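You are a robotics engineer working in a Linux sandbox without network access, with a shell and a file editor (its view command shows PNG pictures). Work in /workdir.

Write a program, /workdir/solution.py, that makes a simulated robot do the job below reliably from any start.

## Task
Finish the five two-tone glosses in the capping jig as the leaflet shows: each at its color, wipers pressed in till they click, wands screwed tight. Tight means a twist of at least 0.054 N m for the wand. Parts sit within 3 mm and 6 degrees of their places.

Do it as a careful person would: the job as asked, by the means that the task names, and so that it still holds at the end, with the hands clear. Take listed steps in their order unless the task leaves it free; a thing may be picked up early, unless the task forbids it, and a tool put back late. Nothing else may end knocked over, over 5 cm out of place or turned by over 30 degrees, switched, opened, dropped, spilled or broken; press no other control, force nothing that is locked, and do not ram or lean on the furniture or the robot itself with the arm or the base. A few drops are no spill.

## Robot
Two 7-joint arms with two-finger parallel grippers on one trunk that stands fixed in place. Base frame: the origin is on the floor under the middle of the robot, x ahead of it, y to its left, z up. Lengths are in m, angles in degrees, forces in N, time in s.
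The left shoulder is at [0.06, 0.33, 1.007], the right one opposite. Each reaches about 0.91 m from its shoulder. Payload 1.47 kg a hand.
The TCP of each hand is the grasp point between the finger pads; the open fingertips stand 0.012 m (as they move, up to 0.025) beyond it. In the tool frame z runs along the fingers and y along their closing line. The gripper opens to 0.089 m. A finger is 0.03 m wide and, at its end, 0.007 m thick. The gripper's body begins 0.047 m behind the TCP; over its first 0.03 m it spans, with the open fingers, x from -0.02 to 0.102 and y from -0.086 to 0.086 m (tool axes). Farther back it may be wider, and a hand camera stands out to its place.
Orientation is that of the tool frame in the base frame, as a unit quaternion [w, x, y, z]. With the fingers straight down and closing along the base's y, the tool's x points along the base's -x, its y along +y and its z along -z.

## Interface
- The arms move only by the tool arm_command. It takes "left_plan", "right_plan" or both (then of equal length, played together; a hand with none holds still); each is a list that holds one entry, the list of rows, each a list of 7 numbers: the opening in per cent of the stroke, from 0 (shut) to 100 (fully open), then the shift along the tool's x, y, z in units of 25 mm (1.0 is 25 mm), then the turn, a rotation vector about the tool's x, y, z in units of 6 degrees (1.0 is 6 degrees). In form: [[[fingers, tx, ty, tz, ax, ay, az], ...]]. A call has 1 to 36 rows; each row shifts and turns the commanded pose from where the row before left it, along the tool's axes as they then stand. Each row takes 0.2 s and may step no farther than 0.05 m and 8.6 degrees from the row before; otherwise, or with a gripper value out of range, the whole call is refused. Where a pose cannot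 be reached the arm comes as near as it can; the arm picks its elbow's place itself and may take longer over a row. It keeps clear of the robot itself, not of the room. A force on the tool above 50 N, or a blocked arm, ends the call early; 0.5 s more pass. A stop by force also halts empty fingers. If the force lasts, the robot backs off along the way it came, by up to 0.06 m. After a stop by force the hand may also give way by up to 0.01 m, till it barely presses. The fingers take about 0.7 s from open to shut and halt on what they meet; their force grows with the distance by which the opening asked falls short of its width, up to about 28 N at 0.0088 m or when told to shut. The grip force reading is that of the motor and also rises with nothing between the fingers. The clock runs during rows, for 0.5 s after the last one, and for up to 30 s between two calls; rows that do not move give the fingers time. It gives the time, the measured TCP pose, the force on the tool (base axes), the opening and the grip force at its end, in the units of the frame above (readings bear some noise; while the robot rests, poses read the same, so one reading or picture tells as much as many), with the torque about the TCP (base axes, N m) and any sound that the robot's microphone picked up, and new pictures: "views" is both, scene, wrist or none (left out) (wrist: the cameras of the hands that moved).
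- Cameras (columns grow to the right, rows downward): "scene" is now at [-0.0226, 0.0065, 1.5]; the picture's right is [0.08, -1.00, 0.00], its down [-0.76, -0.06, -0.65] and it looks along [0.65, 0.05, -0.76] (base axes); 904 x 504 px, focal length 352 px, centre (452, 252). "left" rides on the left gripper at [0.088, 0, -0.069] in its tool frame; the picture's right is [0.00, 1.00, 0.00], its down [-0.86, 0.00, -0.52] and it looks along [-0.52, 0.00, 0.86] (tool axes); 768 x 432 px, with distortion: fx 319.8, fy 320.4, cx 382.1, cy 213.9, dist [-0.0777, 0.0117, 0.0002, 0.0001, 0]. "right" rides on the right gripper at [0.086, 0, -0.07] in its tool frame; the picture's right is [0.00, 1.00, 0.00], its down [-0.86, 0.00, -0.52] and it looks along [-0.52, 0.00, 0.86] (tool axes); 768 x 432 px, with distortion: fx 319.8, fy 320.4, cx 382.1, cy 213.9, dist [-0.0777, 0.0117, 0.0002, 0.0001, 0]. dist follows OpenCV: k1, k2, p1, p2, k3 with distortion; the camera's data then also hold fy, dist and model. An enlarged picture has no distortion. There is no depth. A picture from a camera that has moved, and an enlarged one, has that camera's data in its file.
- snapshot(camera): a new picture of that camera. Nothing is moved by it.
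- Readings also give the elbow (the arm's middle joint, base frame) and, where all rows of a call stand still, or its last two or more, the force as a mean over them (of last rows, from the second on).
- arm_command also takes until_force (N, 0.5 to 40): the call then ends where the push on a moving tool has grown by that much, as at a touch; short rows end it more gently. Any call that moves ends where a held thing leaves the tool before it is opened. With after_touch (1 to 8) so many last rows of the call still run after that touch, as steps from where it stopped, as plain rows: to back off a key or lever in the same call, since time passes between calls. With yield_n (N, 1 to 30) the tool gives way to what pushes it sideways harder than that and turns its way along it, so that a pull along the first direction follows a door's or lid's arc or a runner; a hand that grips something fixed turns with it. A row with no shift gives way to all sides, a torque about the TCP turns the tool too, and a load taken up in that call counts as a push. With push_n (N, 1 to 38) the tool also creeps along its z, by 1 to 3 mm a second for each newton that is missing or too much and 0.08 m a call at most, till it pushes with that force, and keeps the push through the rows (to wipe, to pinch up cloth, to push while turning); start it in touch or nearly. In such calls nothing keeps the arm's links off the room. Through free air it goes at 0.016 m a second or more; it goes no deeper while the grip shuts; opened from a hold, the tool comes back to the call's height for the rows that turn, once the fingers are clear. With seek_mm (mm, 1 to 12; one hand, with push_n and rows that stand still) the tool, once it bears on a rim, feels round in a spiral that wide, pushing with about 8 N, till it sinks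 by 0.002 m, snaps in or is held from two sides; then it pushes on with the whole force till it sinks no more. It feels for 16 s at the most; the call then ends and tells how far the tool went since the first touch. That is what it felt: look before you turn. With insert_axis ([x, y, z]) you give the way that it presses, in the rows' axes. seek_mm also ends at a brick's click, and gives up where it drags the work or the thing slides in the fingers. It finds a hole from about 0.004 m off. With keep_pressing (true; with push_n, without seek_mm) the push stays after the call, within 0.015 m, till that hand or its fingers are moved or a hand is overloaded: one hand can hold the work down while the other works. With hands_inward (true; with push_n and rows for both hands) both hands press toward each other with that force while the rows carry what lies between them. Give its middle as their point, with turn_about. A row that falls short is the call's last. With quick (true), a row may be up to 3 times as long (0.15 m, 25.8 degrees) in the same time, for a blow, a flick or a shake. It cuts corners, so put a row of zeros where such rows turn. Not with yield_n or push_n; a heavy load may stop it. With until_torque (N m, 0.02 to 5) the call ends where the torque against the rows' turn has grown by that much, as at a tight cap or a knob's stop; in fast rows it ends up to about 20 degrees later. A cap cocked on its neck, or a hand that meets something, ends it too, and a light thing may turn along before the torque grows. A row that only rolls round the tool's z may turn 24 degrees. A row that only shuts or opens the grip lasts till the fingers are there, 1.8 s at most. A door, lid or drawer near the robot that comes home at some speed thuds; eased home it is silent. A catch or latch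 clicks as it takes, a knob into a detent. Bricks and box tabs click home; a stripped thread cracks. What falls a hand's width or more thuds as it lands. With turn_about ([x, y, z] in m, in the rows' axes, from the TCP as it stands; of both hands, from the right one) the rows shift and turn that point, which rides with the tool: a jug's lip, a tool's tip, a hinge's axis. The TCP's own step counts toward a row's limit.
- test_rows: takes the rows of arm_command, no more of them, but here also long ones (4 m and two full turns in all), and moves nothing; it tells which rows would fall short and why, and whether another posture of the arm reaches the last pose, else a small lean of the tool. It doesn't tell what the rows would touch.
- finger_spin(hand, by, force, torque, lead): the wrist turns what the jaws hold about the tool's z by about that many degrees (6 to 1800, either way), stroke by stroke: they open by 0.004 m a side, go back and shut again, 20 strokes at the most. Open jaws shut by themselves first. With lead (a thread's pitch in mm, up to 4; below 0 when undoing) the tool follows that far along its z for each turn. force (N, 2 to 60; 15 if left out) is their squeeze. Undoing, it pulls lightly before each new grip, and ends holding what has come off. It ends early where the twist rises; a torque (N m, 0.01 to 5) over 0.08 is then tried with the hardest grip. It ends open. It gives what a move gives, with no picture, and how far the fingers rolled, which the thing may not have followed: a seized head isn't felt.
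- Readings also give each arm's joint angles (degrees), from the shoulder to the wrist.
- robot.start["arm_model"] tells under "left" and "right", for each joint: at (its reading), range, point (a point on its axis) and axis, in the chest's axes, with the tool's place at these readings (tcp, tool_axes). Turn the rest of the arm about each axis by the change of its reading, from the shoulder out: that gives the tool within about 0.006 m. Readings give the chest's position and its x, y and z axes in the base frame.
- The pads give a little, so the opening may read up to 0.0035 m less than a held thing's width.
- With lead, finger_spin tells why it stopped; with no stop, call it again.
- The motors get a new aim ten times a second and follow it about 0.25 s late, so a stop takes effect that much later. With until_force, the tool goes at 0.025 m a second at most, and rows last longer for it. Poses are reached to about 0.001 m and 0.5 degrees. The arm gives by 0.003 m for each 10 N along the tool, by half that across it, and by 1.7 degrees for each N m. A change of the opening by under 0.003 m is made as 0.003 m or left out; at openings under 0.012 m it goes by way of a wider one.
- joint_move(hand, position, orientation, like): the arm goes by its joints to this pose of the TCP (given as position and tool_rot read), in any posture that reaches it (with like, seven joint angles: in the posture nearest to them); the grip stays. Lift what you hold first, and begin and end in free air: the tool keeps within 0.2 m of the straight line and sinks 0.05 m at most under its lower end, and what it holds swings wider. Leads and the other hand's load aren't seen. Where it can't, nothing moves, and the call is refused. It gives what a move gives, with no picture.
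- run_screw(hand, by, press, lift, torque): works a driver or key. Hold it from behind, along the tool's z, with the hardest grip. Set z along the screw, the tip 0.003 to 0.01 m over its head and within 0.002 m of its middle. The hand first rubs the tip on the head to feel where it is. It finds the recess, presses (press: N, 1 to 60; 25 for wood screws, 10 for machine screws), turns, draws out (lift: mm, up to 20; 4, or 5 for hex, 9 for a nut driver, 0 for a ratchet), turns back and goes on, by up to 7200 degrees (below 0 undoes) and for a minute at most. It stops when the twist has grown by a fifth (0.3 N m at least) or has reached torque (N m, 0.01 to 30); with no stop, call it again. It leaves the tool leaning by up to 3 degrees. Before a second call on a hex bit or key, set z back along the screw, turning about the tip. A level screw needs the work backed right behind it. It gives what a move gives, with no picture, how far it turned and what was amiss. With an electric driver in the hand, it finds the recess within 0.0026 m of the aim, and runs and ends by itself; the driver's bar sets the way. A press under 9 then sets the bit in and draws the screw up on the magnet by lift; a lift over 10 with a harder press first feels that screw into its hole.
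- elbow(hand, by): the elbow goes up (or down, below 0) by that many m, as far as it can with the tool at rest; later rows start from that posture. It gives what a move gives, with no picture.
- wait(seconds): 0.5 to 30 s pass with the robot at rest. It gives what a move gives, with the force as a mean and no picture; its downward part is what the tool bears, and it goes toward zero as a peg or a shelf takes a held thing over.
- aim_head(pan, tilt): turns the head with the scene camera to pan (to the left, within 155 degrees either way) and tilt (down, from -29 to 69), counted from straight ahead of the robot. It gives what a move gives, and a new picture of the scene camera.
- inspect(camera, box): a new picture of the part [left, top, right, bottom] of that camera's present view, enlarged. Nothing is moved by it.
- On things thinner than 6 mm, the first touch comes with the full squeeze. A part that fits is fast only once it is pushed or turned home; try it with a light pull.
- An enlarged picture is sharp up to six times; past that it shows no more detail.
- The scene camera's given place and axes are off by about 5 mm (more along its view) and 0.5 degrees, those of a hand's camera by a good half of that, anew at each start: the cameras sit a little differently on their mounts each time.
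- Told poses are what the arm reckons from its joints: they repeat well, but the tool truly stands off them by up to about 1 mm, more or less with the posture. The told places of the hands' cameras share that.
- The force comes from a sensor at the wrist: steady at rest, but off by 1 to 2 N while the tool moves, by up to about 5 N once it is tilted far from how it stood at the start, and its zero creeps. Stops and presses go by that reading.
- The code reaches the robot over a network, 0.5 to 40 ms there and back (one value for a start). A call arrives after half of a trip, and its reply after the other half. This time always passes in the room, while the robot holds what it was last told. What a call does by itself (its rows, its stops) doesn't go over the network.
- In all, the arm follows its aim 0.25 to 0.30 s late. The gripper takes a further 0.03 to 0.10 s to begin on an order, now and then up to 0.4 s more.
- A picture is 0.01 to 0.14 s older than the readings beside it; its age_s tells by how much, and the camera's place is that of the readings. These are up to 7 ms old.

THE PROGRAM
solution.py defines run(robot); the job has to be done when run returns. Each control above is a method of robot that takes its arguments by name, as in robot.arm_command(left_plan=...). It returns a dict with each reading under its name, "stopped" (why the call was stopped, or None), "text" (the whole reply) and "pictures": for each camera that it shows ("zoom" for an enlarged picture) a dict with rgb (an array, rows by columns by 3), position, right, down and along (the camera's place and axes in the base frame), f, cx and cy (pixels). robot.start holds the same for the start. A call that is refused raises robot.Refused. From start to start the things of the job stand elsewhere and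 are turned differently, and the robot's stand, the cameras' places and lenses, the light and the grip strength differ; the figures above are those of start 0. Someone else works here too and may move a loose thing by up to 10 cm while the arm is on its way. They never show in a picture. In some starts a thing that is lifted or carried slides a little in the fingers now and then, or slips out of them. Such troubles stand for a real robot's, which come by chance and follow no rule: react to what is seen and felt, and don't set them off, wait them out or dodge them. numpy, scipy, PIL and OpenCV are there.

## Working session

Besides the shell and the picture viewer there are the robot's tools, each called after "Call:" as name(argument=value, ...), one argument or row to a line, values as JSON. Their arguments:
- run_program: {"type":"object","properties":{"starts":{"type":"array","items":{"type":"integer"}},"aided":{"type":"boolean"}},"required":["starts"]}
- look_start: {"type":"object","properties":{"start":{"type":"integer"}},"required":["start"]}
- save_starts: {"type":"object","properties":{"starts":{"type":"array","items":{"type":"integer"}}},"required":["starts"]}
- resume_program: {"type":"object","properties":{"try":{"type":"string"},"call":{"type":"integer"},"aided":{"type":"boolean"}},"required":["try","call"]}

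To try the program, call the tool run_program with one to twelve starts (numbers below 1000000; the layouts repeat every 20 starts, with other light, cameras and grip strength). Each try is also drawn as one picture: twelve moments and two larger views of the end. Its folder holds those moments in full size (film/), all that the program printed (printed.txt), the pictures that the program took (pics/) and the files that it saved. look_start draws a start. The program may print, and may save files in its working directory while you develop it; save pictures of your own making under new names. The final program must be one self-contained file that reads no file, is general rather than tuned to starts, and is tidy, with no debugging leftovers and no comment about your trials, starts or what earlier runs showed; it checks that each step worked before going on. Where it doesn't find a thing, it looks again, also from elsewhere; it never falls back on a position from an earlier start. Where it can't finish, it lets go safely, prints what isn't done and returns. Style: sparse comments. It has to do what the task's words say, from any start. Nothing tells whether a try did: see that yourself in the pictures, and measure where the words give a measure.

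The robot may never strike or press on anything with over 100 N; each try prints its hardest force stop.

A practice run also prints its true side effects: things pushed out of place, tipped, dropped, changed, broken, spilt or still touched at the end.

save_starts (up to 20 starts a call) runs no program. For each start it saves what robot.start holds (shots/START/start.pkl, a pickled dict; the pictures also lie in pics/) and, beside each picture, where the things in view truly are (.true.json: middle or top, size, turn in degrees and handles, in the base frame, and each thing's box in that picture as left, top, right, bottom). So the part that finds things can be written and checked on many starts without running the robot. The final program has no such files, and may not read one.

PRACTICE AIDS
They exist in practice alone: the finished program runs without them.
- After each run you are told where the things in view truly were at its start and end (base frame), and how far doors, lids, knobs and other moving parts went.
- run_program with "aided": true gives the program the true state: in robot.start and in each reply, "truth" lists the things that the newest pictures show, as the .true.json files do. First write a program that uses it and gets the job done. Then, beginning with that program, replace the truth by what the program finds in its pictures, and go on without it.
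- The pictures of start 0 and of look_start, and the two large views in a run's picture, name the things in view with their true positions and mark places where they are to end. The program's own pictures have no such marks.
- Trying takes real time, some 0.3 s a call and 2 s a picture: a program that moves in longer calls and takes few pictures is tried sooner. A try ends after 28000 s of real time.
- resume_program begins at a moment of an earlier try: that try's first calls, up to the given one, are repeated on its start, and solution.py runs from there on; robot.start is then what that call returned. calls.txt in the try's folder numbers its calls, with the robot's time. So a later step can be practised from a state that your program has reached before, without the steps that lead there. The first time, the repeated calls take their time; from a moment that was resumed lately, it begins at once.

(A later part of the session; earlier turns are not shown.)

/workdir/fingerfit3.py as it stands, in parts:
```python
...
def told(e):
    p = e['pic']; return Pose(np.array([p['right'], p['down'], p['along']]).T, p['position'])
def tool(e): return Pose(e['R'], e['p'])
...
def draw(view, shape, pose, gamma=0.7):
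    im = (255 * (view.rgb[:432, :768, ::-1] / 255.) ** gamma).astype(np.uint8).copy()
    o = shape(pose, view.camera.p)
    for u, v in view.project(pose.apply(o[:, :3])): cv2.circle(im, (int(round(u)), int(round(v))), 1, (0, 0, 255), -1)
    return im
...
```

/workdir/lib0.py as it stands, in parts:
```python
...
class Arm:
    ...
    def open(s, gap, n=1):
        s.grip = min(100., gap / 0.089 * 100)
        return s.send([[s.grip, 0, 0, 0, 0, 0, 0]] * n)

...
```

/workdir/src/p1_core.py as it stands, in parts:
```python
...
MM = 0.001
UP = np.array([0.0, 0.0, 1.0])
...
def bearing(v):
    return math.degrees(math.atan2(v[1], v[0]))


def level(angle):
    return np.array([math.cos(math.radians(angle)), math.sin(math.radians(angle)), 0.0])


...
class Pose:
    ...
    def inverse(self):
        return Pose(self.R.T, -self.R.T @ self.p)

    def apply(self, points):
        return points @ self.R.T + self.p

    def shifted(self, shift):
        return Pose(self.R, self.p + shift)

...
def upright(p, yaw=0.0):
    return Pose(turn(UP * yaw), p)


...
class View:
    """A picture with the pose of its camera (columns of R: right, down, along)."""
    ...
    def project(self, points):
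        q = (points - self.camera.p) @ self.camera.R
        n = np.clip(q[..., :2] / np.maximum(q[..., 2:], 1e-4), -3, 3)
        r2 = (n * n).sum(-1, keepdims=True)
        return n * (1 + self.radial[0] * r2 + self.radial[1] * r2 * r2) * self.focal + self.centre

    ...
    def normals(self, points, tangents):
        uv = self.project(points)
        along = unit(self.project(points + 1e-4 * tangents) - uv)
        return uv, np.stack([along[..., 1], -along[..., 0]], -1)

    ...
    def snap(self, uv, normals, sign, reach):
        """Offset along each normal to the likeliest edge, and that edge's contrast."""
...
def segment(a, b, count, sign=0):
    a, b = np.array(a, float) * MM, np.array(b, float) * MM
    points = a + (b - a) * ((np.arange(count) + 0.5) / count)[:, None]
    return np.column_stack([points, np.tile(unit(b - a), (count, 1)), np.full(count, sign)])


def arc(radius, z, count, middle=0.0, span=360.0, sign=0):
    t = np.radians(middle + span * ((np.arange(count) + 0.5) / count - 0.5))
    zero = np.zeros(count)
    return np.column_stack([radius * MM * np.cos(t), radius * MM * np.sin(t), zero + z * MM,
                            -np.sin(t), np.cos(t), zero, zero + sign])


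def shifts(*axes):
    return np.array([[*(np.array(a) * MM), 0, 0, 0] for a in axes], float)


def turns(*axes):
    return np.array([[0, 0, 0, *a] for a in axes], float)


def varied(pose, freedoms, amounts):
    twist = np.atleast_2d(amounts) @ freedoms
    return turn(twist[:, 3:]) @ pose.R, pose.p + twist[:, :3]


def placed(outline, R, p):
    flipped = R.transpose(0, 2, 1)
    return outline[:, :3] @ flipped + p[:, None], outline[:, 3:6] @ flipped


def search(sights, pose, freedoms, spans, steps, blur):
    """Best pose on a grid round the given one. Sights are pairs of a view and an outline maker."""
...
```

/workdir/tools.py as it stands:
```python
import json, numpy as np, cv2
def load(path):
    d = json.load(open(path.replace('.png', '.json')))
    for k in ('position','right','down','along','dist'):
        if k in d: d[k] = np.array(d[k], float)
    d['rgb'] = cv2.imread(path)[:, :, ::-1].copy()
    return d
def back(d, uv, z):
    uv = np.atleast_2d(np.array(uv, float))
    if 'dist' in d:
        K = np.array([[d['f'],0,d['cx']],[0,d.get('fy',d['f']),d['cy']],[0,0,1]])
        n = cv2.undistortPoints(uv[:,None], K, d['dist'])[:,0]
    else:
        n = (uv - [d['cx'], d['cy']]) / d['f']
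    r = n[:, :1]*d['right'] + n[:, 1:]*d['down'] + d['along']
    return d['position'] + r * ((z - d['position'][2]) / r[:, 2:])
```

View /workdir/v/a.png

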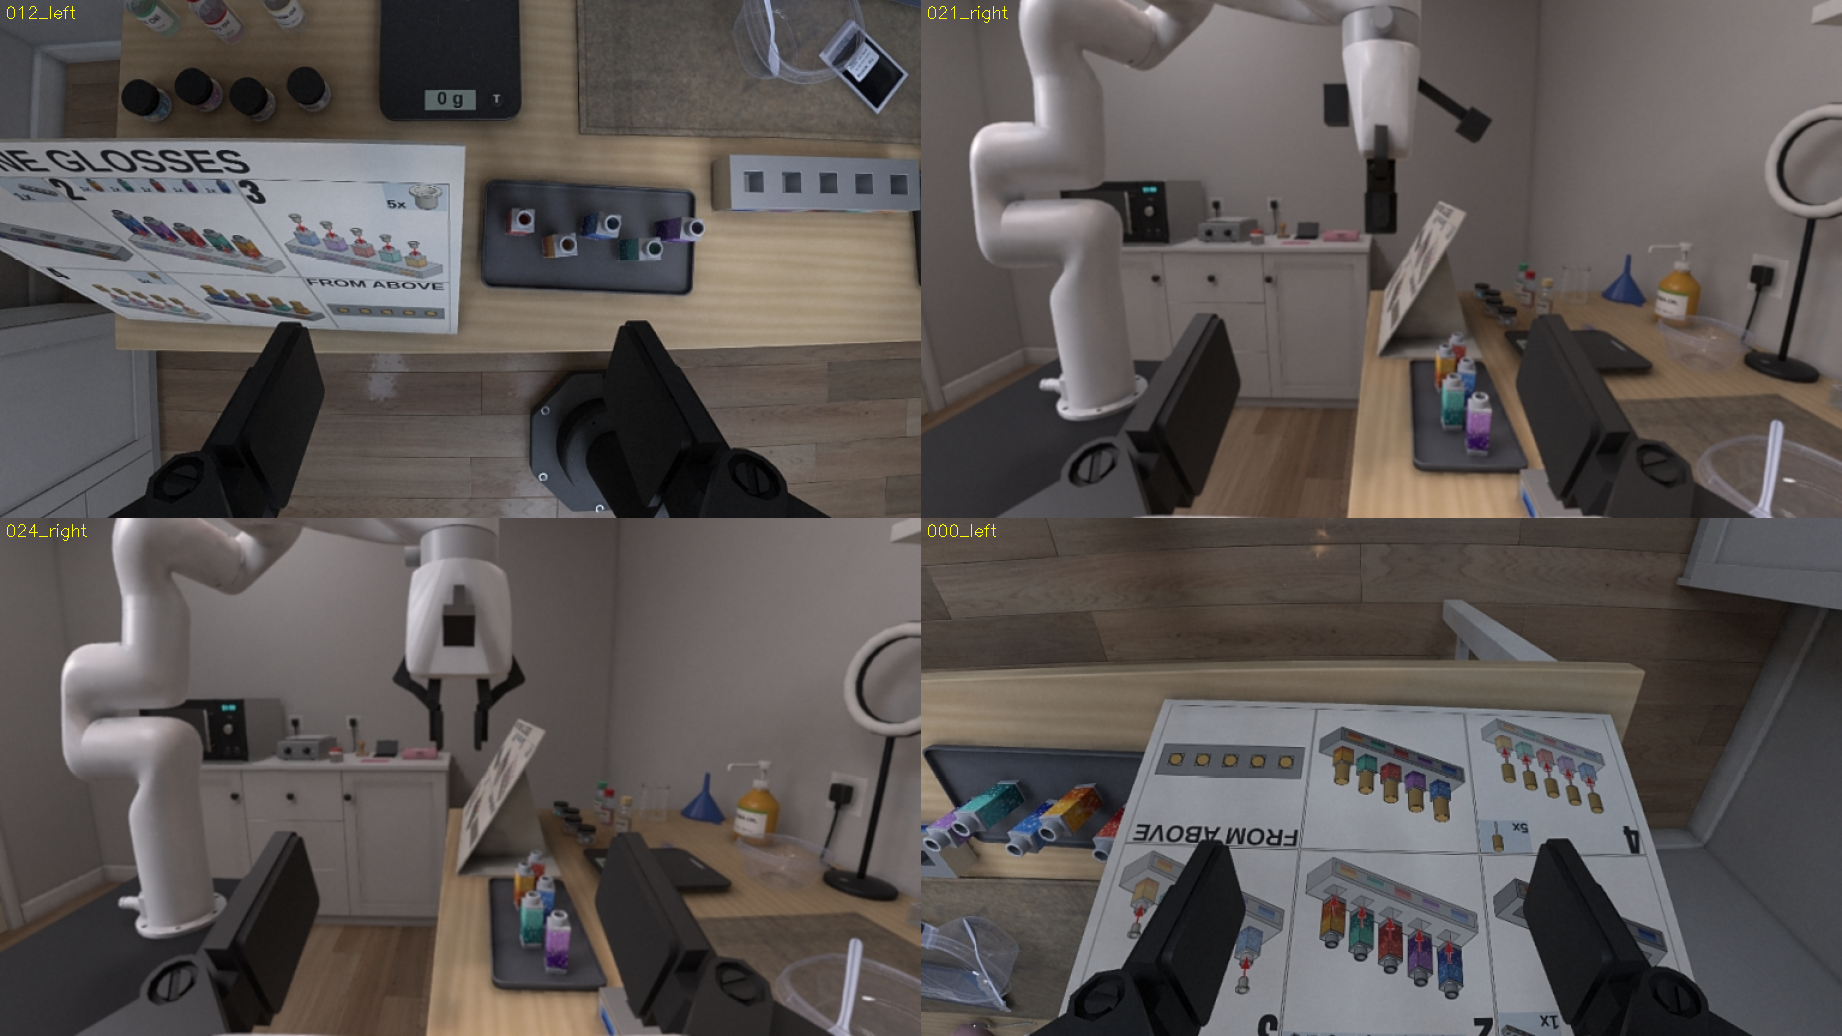

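```bash
cd /workdir && cat > partfit.py <<'E'
import sys, pickle, json; sys.path.insert(0, 'src')
from p1_core import *
from fingerfit3 import draw, told, tool
import tools
np.set_printoptions(precision=2, suppress=True, linewidth=160)
mounts = pickle.load(open('mounts.pkl', 'rb'))
log = pickle.load(open('runs/009_start7/log.pkl', 'rb'))
NOM = {h: (lambda e: tool(e).inverse() @ told(e))([e for e in log if e['hand'] == h][0]) for h in ('left', 'right')}
def view(path, h):
    d = tools.load(path); cam = told(dict(pic=d)); T = cam @ NOM[h].inverse()
    c = T @ mounts[7, h]; c = c.shifted(-0.0019 * c.R[:, 2])
    return View(d, c), T
def local(pose, eye): return pose.inverse().apply(eye) / MM
def flanks(eye, r0, z0, r1, z1, n):
    a, h = bearing(eye), math.degrees(math.acos(min(1, r0 / math.hypot(eye[0], eye[1]))))
    return [segment(r0 * level(a + s * h) + UP * z0, r1 * level(a + s * h) + UP * z1, n) for s in (-1, 1)]
def behind(o, eye, r, z):
    p = o[:, :3] / MM
    q = p + (eye - p) * ((z - p[:, 2:]) / (eye[2] - p[:, 2:]))
    return (p[:, 2] < z - .1) & (np.hypot(q[:, 0], q[:, 1]) < r + 0.3)
def barrel(m, pose, eye, low=-71):
    ro, ri, hn, hw, band, foot = m
    e = local(pose, eye); L = [arc(ro, 0, 32), arc(ri, 0, 24)]
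    seen = [e @ level(90 * k) > hw for k in range(4)]
    for k in range(4):
        a, b = hw * (level(90 * k) - level(90 * k + 90)), hw * (level(90 * k) + level(90 * k + 90))
        L.append(segment(a - UP * hn, b - UP * hn, 8))
        if seen[k]:
            L.append(segment(a - UP * band, b - UP * band, 10))
            if low < -60: L.append(segment(a - UP * foot, b - UP * foot, 10))
        if seen[k] != seen[(k + 1) % 4]: L.append(segment(b - UP * 16, b + UP * max(low, -67), 12))
    o = np.vstack(L)
    return o[~(behind(o, e, ro, 0) | behind(o, e, ro, -6))]
def wiper(m, pose, eye):
    ro, ri, rb, hb = m
    e = local(pose, eye)
    o = np.vstack([arc(ro, 0, 40), arc(ri, 0, 30), arc(rb, -hb, 16, bearing(e), 150)])
    return o[~behind(o, e, ro, 0)]
def wand(m, pose, eye):
    rt, r, hc = m
    e = local(pose, eye)
    return np.vstack([arc(rt, 0, 40), arc(r, -hc, 20, bearing(e), 150), *flanks(e, r, -4, r, -hc + 2, 10)])
FREE = np.vstack([shifts(*np.eye(3)), turns(*np.eye(3))])
def dims(shape, m, v, pose, free, sig):
    m = np.array(m, float); nf = len(free)
    for it, reach in enumerate((12, 8, 5, 3, 3)):
        o = shape(m, pose, v.camera.p); uv, n = v.normals(*placed(o, *varied(pose, free, np.vstack([np.zeros(nf), 0.05 * np.eye(nf)]))))
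        off, st = v.snap(uv[0], n[0], o[:, 6], reach)
        A = np.zeros((len(o), nf + len(m))); A[:, :nf] = (((uv[1:] - uv[0]) * n[0]).sum(-1) / 0.05).T
        for k in range(len(m)):
            mm = m.copy(); mm[k] += 1e-4; o2 = shape(mm, pose, v.camera.p)
            if len(o2) == len(o): A[:, nf + k] = ((v.project(pose.apply(o2[:, :3])) - uv[0]) * n[0]).sum(-1) / 1e-4
        ok = st > .03; d = np.zeros(A.shape[1])
        for sc in (4, 2, 1): w = ok / (1 + ((off - A @ d) / sc) ** 2); d = np.linalg.solve((A.T * w) @ A + np.diag(1 / np.square([*sig, *[1] * len(m)])), (A.T * w) @ off)
        m += d[nf:]; R, p = varied(pose, free, d[:nf]); pose = Pose(R[0], p[0])
    return m, pose, np.mean(ok & (abs(off - A @ d) < 1.2))
if __name__ == '__main__':
    ims = []
    def go(path, h, shape, m, guess, span=(4, 4, 0), yaw=False):
        v, T = view(path, h)
        g = guess(T)
        sh = lambda p, e: shape(m, p, e)
        p = search([(v, sh)], g, shifts(*np.eye(3)), span, (.5, .5, .5), .4 * MM)
        free = FREE[[0, 1, 2, 5]] if yaw else FREE[:3]
        m2, p, share = dims(shape, m, v, p, free, [3, 3, .02, 3][:len(free)])
        print(path, m2, p.p * 1000, (T.inverse().apply(p.p)) * 1000, bearing(p.R[:, 0]), round(share, 2))
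        ims.append(cv2.resize(draw(v, lambda p, e: shape(m2, p, e), p), (768, 432)))
    mb = [8.55, 6.25, 12, 12, 15, 68]
    go('runs/004_start7/pics/008_zoom.png', 'left', barrel, mb, lambda T: upright(T.p + UP * .012, bearing(T.R[:, 0])), yaw=True)
    go('runs/004_start7/pics/008_zoom.png', 'left', barrel, mb, lambda T: upright([.481, .202, .835], 8), yaw=True)
    go('runs/004_start7/pics/008_zoom.png', 'left', barrel, mb, lambda T: upright([.476, .294, .835], 12), yaw=True)
    mw = [8.6, 5.7, 5.5, 16]
    go('runs/005_start7/pics/075_zoom.png', 'right', wiper, mw, lambda T: upright(T.apply(np.array([0, 0, .0205]))))
    go('runs/005_start7/pics/078_zoom.png', 'right', wiper, mw, lambda T: upright(T.apply(np.array([0, 0, .0205]))))
    go('runs/006_start7/pics/110_zoom.png', 'right', wiper, mw, lambda T: upright([.525, .05, .843]))
    go('runs/006_start7/pics/110_zoom.png', 'right', lambda m, p, e: barrel(m, p, e, -47)[56:], mb, lambda T: upright([.525, .05, .841]), yaw=True)
    go('runs/006_start7/pics/118_zoom.png', 'right', wand, [11, 12, 36], lambda T: upright(T.p))
    cv2.imwrite('v/a.png', np.vstack([np.hstack(ims[i:i + 2]) for i in range(0, 8, 2)]))
E
python3 partfit.py
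```

```text
runs/004_start7/pics/008_zoom.png [ 8.33  6.78 11.17 11.7  15.01 64.36] [502.12 251.   912.45] [  0.62  -0.13 -12.  ] -4.779860664561399 0.74
runs/004_start7/pics/008_zoom.png [ 6.7   6.69 11.4  11.84 11.46 67.4 ] [481.06 202.17 835.  ] [-17.21  49.88  65.51] 6.536612560064411 0.73
runs/004_start7/pics/008_zoom.png [ 6.74  6.75 11.38 11.68 15.67 63.93] [475.32 294.52 835.  ] [-29.24 -41.87  65.31] 11.690827670901736 0.76
runs/005_start7/pics/075_zoom.png [ 8.65  5.8   6.04 14.11] [ 411.44 -369.52  879.26] [ 0.09  0.   20.52] 0.0 0.81
runs/005_start7/pics/078_zoom.png [ 8.61  5.77  6.08 14.29] [525.78  48.99 860.67] [ 0.09 -0.01 20.52] 0.0 0.77
runs/006_start7/pics/110_zoom.png [ 8.74  5.83  5.5  16.  ] [525.19  50.09 843.  ] [ 0.52 -1.49 50.35] 0.0 0.77
runs/006_start7/pics/110_zoom.png [ 8.55  6.25 11.24 11.77 15.8  68.  ] [525.42  50.31 841.  ] [ 0.82 -1.63 52.35] 0.10482786581022231 0.79
runs/006_start7/pics/118_zoom.png [10.84 11.95 36.19] [ 490.56 -356.26  950.23] [ 0.23  0.09 -0.  ] 0.0 0.82
```

View /workdir/v/a.png

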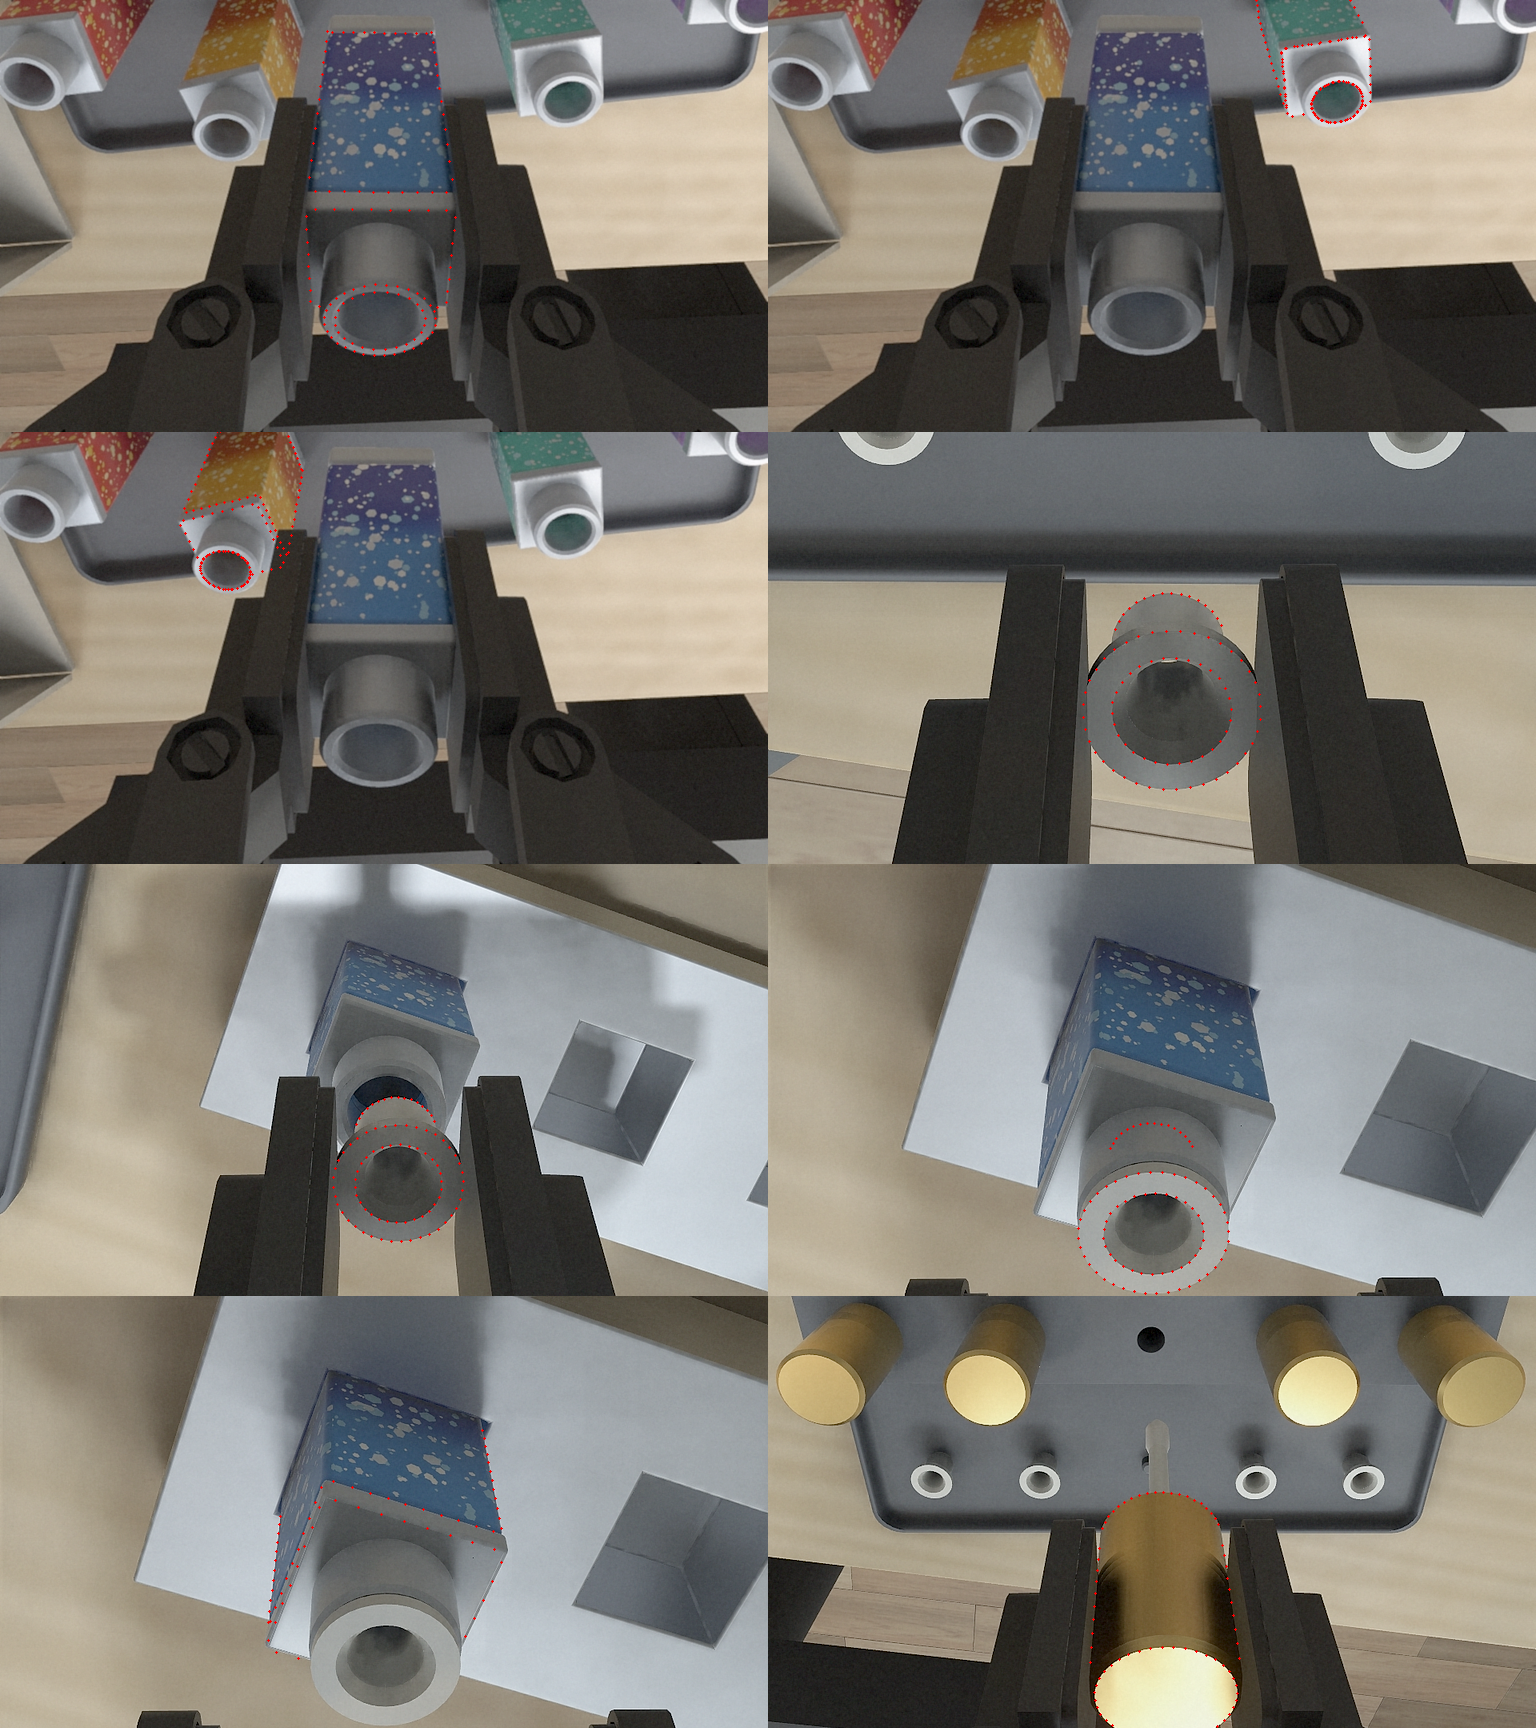

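```bash
cd /workdir && df -h . | tail -1 && cat runs/010_start3/calls.txt | head -30 && python3 - <<'E'
import pickle
d = pickle.load(open('shots/0/start.pkl','rb'))
print(d.keys()); print({k:(v if k!='rgb' else v.shape) for k,v in d['pictures']['left'].items()}); print(d['text'][:1500])
l = pickle.load(open('runs/009_start7/log.pkl','rb'))
print(l[2]['keys'], l[2]['pic'].keys(), [e['pic']['rgb'].shape for e in l])
E
grep -h -A3 "snap" runs/00[5-8]*/printed.txt | head -20; sed -n 1,200p runs/008_start7/printed.txt | cut -c1-220 | tail -40
```

```text
/dev/vda        252G  1.7G   80G   3% /
1 1.0 s arm_command
2 2.6 s arm_command
3 4.8 s arm_command
4 6.5 s arm_command
5 7.5 s arm_command
6 9.1 s arm_command
7 11.3 s arm_command
8 13.1 s arm_command
9 15.2 s arm_command
10 15.3 s snapshot
11 17.6 s arm_command
12 18.8 s arm_command
13 20.6 s arm_command
14 24.0 s arm_command
15 26.9 s arm_command
16 28.7 s arm_command
17 28.8 s snapshot
18 32.2 s arm_command
19 32.2 s snapshot
20 35.6 s arm_command
dict_keys(['stopped', 'text', 'clock', 'left_position', 'left_tool_rot', 'left_force', 'left_wrist_torque', 'left_finger_gap', 'left_gripper_force', 'left_joint angles', 'left_elbow', 'right_position', 'right_tool_rot', 'right_force', 'right_wrist_torque', 'right_finger_gap', 'right_gripper_force', 'right_joint angles', 'right_elbow', 'chest position', 'chest axes', 'head pan, tilt', 'pictures', 'arm_model'])
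{'position': array([0.3376, 0.1821, 1.1341]), 'right': array([1.1e-03, 1.0e+00, 5.0e-04]), 'down': array([ 0.8564, -0.0011,  0.5163]), 'along': array([ 5.163e-01, -2.000e-04, -8.564e-01]), 'f': 319.8, 'cx': 382.1, 'cy': 213.9, 'fy': 320.4, 'dist': array([-0.0777,  0.0117,  0.0002,  0.0001,  0.    ]), 'model': 'radial', 'age_s': 0.018, 'rgb': (432, 768, 3)}
clock: 0.0
left_position: [0.4254, 0.1817, 1.0647]
left_tool_rot: [0.0, 0.001, 1.0, 0.0]
left_force: [0.0, 0.0, 0.0]
left_wrist_torque: [0.0, 0.0, 0.0]
left_finger_gap: 0.0889
left_gripper_force: 0.1
left_joint angles: [39.0, -17.0, -14.4, 117.7, -4.3, 78.9, -154.1]
left_elbow: [0.0389, 0.3639, 1.3018]
right_position: [0.3484, -0.6088, 1.1022]
right_tool_rot: [-0.001, -0.001, 1.0, 0.0]
right_force: [0.0, 0.0, 0.0]
right_wrist_torque: [0.0, 0.0, 0.0]
right_finger_gap: 0.0889
right_gripper_force: 0.0
right_joint angles: [-53.5, -14.8, 8.1, 110.0, 2.0, 84.7, 134.0]
right_elbow: [0.051, -0.306, 1.3038]
chest position: [-0.0, 0.0001, 1.0069]
chest axes: [[1.0, -0.0002, 0.0], [0.0002, 1.0, 0.0], [0.0, 0.0, 1.0]]
head pan, tilt: [4.6, 49.6]
['stopped', 'text', '2.91 times; it has an f, cx and cy of its own', 'truth', 'pictures'] dict_keys(['position', 'right', 'down', 'along', 'f', 'cx', 'cy', 'age_s', 'rgb']) [(432, 768, 3), (432, 768, 3), (435, 768, 3), (435, 768, 3), (435, 768, 3), (435, 768, 3), (435, 768, 3), (435, 768, 3), (435, 768, 3), (432, 768, 3), (435, 768, 3), (435, 768, 3), (435, 768, 3), (435, 768, 3), (435, 768, 3), (435, 768, 3), (435, 768, 3)]
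press 16: t=97.8 p=[0.5266 0.0512 0.8675] gap=0.0 gf=22.0 F=[-4.3 -3.  14.5] T=[-0.08, 0.16, -0.01] stop=None ['heard: snap']
{'stopped': None, 'clock': 97.8, 'heard': 'snap', 'pictures': {}}
press 20: t=101.3 p=[0.5265 0.0514 0.8674] gap=0.0 gf=22.8 F=[-5.7 -4.7 19.8] T=[-0.16, 0.21, 0.0] stop=None []
{'stopped': None, 'clock': 101.3, 'pictures': {}}
press 24: t=104.9 p=[0.527  0.0517 0.8674] gap=0.0 gf=22.6 F=[-7.8 -6.6 24.5] T=[-0.2, 0.29, 0.0] stop=None []
tighten yaw 15.3 [-0.03, 0.09, 0.32] [0.3 0.3 0.4] [0.5258 0.0511 0.8736] None 0.0239 28.4
     wand [0.475, -0.265, 0.809] -81.0 0 [0.767, 0.85] {}
     wand [0.482, -0.31, 0.809] -81.0 0 [0.767, 0.85] {}
     wand [0.525, 0.05, 0.825] 107.0 0 [0.783, 0.867] {}
     wand [0.497, -0.401, 0.809] -81.0 0 [0.767, 0.85] {}
     wand [0.505, -0.446, 0.809] -81.0 0 [0.767, 0.85] {}
tighten yaw 13.3 [-0.05, 0.09, 0.32] [0.4 0.1 0.4] [0.5258 0.051  0.8736] None 0.0239 27.9
tighten yaw 11.4 [-0.08, 0.08, 0.31] [0.7 0.2 0.4] [0.5258 0.0509 0.8736] None 0.0239 27.8
tighten yaw 9.2 [-0.08, 0.08, 0.3] [0.7 0.1 0.5] [0.5258 0.0509 0.8736] None 0.0237 28.1
tighten yaw 7.2 [-0.05, 0.08, 0.35] [0.4 0.  0.5] [0.5258 0.0509 0.8736] None 0.0237 27.8
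tighten yaw 5.2 [-0.03, 0.11, 0.38] [0.8 0.  0.4] [0.5258 0.0509 0.8736] None 0.0237 28.3
tighten yaw 3.5 [0.02, 0.13, 0.42] [0.5 0.4 0.5] [0.5257 0.0511 0.8736] None 0.0237 28.2
tighten yaw 1.6 [-0.05, 0.13, 0.46] [0.5 0.1 0.6] [0.5257 0.051  0.8736] None 0.0237 27.8
tighten yaw -0.6 [-0.04, 0.08, 0.42] [1.  0.  0.5] [0.5258 0.0509 0.8737] None 0.0239 27.5
tighten yaw -2.6 [0.01, 0.1, 0.41] [0.8 0.5 0.2] [0.5256 0.0512 0.8737] None 0.0239 27.7
tighten yaw -4.5 [-0.02, 0.12, 0.4] [ 0.9 -0.2  0.4] [0.5256 0.0511 0.8737] None 0.0239 27.9
tighten yaw -6.7 [-0.04, 0.1, 0.36] [0.7 0.  0.2] [0.5257 0.0509 0.8736] None 0.0239 27.6
tighten yaw -8.7 [0.01, 0.07, 0.3] [1.  0.4 0.2] [0.5258 0.051  0.8736] None 0.0239 27.7
     wand [0.475, -0.265, 0.809] -81.0 0 [0.767, 0.85] {}
     wand [0.482, -0.31, 0.809] -81.0 0 [0.767, 0.85] {}
     wand [0.525, 0.05, 0.825] 107.0 1 [0.783, 0.867] {}
     wand [0.497, -0.401, 0.809] -81.0 0 [0.767, 0.85] {}
     wand [0.505, -0.446, 0.809] -81.0 0 [0.767, 0.85] {}
tighten yaw -10.9 [-0.05, 0.04, 0.28] [ 1.5 -0.3  0.3] [0.5261 0.0509 0.8737] None 0.0239 28.1
tighten yaw -12.9 [-0.02, 0.11, 0.3] [ 0.9 -0.1  0.3] [0.5259 0.051  0.8736] None 0.0237 28.0
tighten yaw -14.9 [0.0, 0.12, 0.33] [ 0.7 -0.1  0.4] [0.5258 0.0509 0.8736] None 0.0237 28.0
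tighten yaw -16.7 [-0.02, 0.07, 0.37] [ 0.7 -0.2  0.4] [0.5259 0.0509 0.8736] None 0.0237 27.8
tighten yaw -18.6 [-0.06, 0.09, 0.41] [0.7 0.  0.4] [0.5259 0.0508 0.8736] None 0.0237 28.0
tighten yaw -20.4 [0.01, 0.06, 0.45] [0.5 0.2 0.4] [0.5259 0.0509 0.8736] None 0.0237 27.9
tighten yaw -22.5 [-0.03, 0.07, 0.43] [ 0.9 -0.3  0.2] [0.526  0.0508 0.8736] None 0.0239 27.5
tighten yaw -24.4 [-0.02, 0.07, 0.41] [0.1 0.  0.4] [0.5259 0.0508 0.8736] None 0.0239 28.2
tighten yaw -26.6 [-0.1, 0.0, 0.36] [ 1.  -1.1  0.4] [0.5259 0.0509 0.8736] None 0.0239 28.4
tighten yaw -28.4 [-0.02, 0.1, 0.37] [0.3 0.  0.3] [0.5257 0.0509 0.8736] None 0.0239 27.4
tighten yaw -30.5 [-0.01, 0.05, 0.35] [0.4 0.1 0.2] [0.5258 0.0509 0.8735] None 0.0239 27.3
tighten yaw -32.6 [-0.03, 0.07, 0.32] [0.4 0.1 0.4] [0.5258 0.0509 0.8735] None 0.0239 28.3
     wand [0.475, -0.265, 0.809] -81.0 0 [0.767, 0.85] {}
     wand [0.482, -0.31, 0.809] -81.0 0 [0.767, 0.85] {}
     wand [0.525, 0.05, 0.825] 107.0 1 [0.783, 0.867] {}
     wand [0.497, -0.401, 0.809] -81.0 0 [0.767, 0.85] {}
     wand [0.505, -0.446, 0.809] -81.0 0 [0.767, 0.85] {}
```

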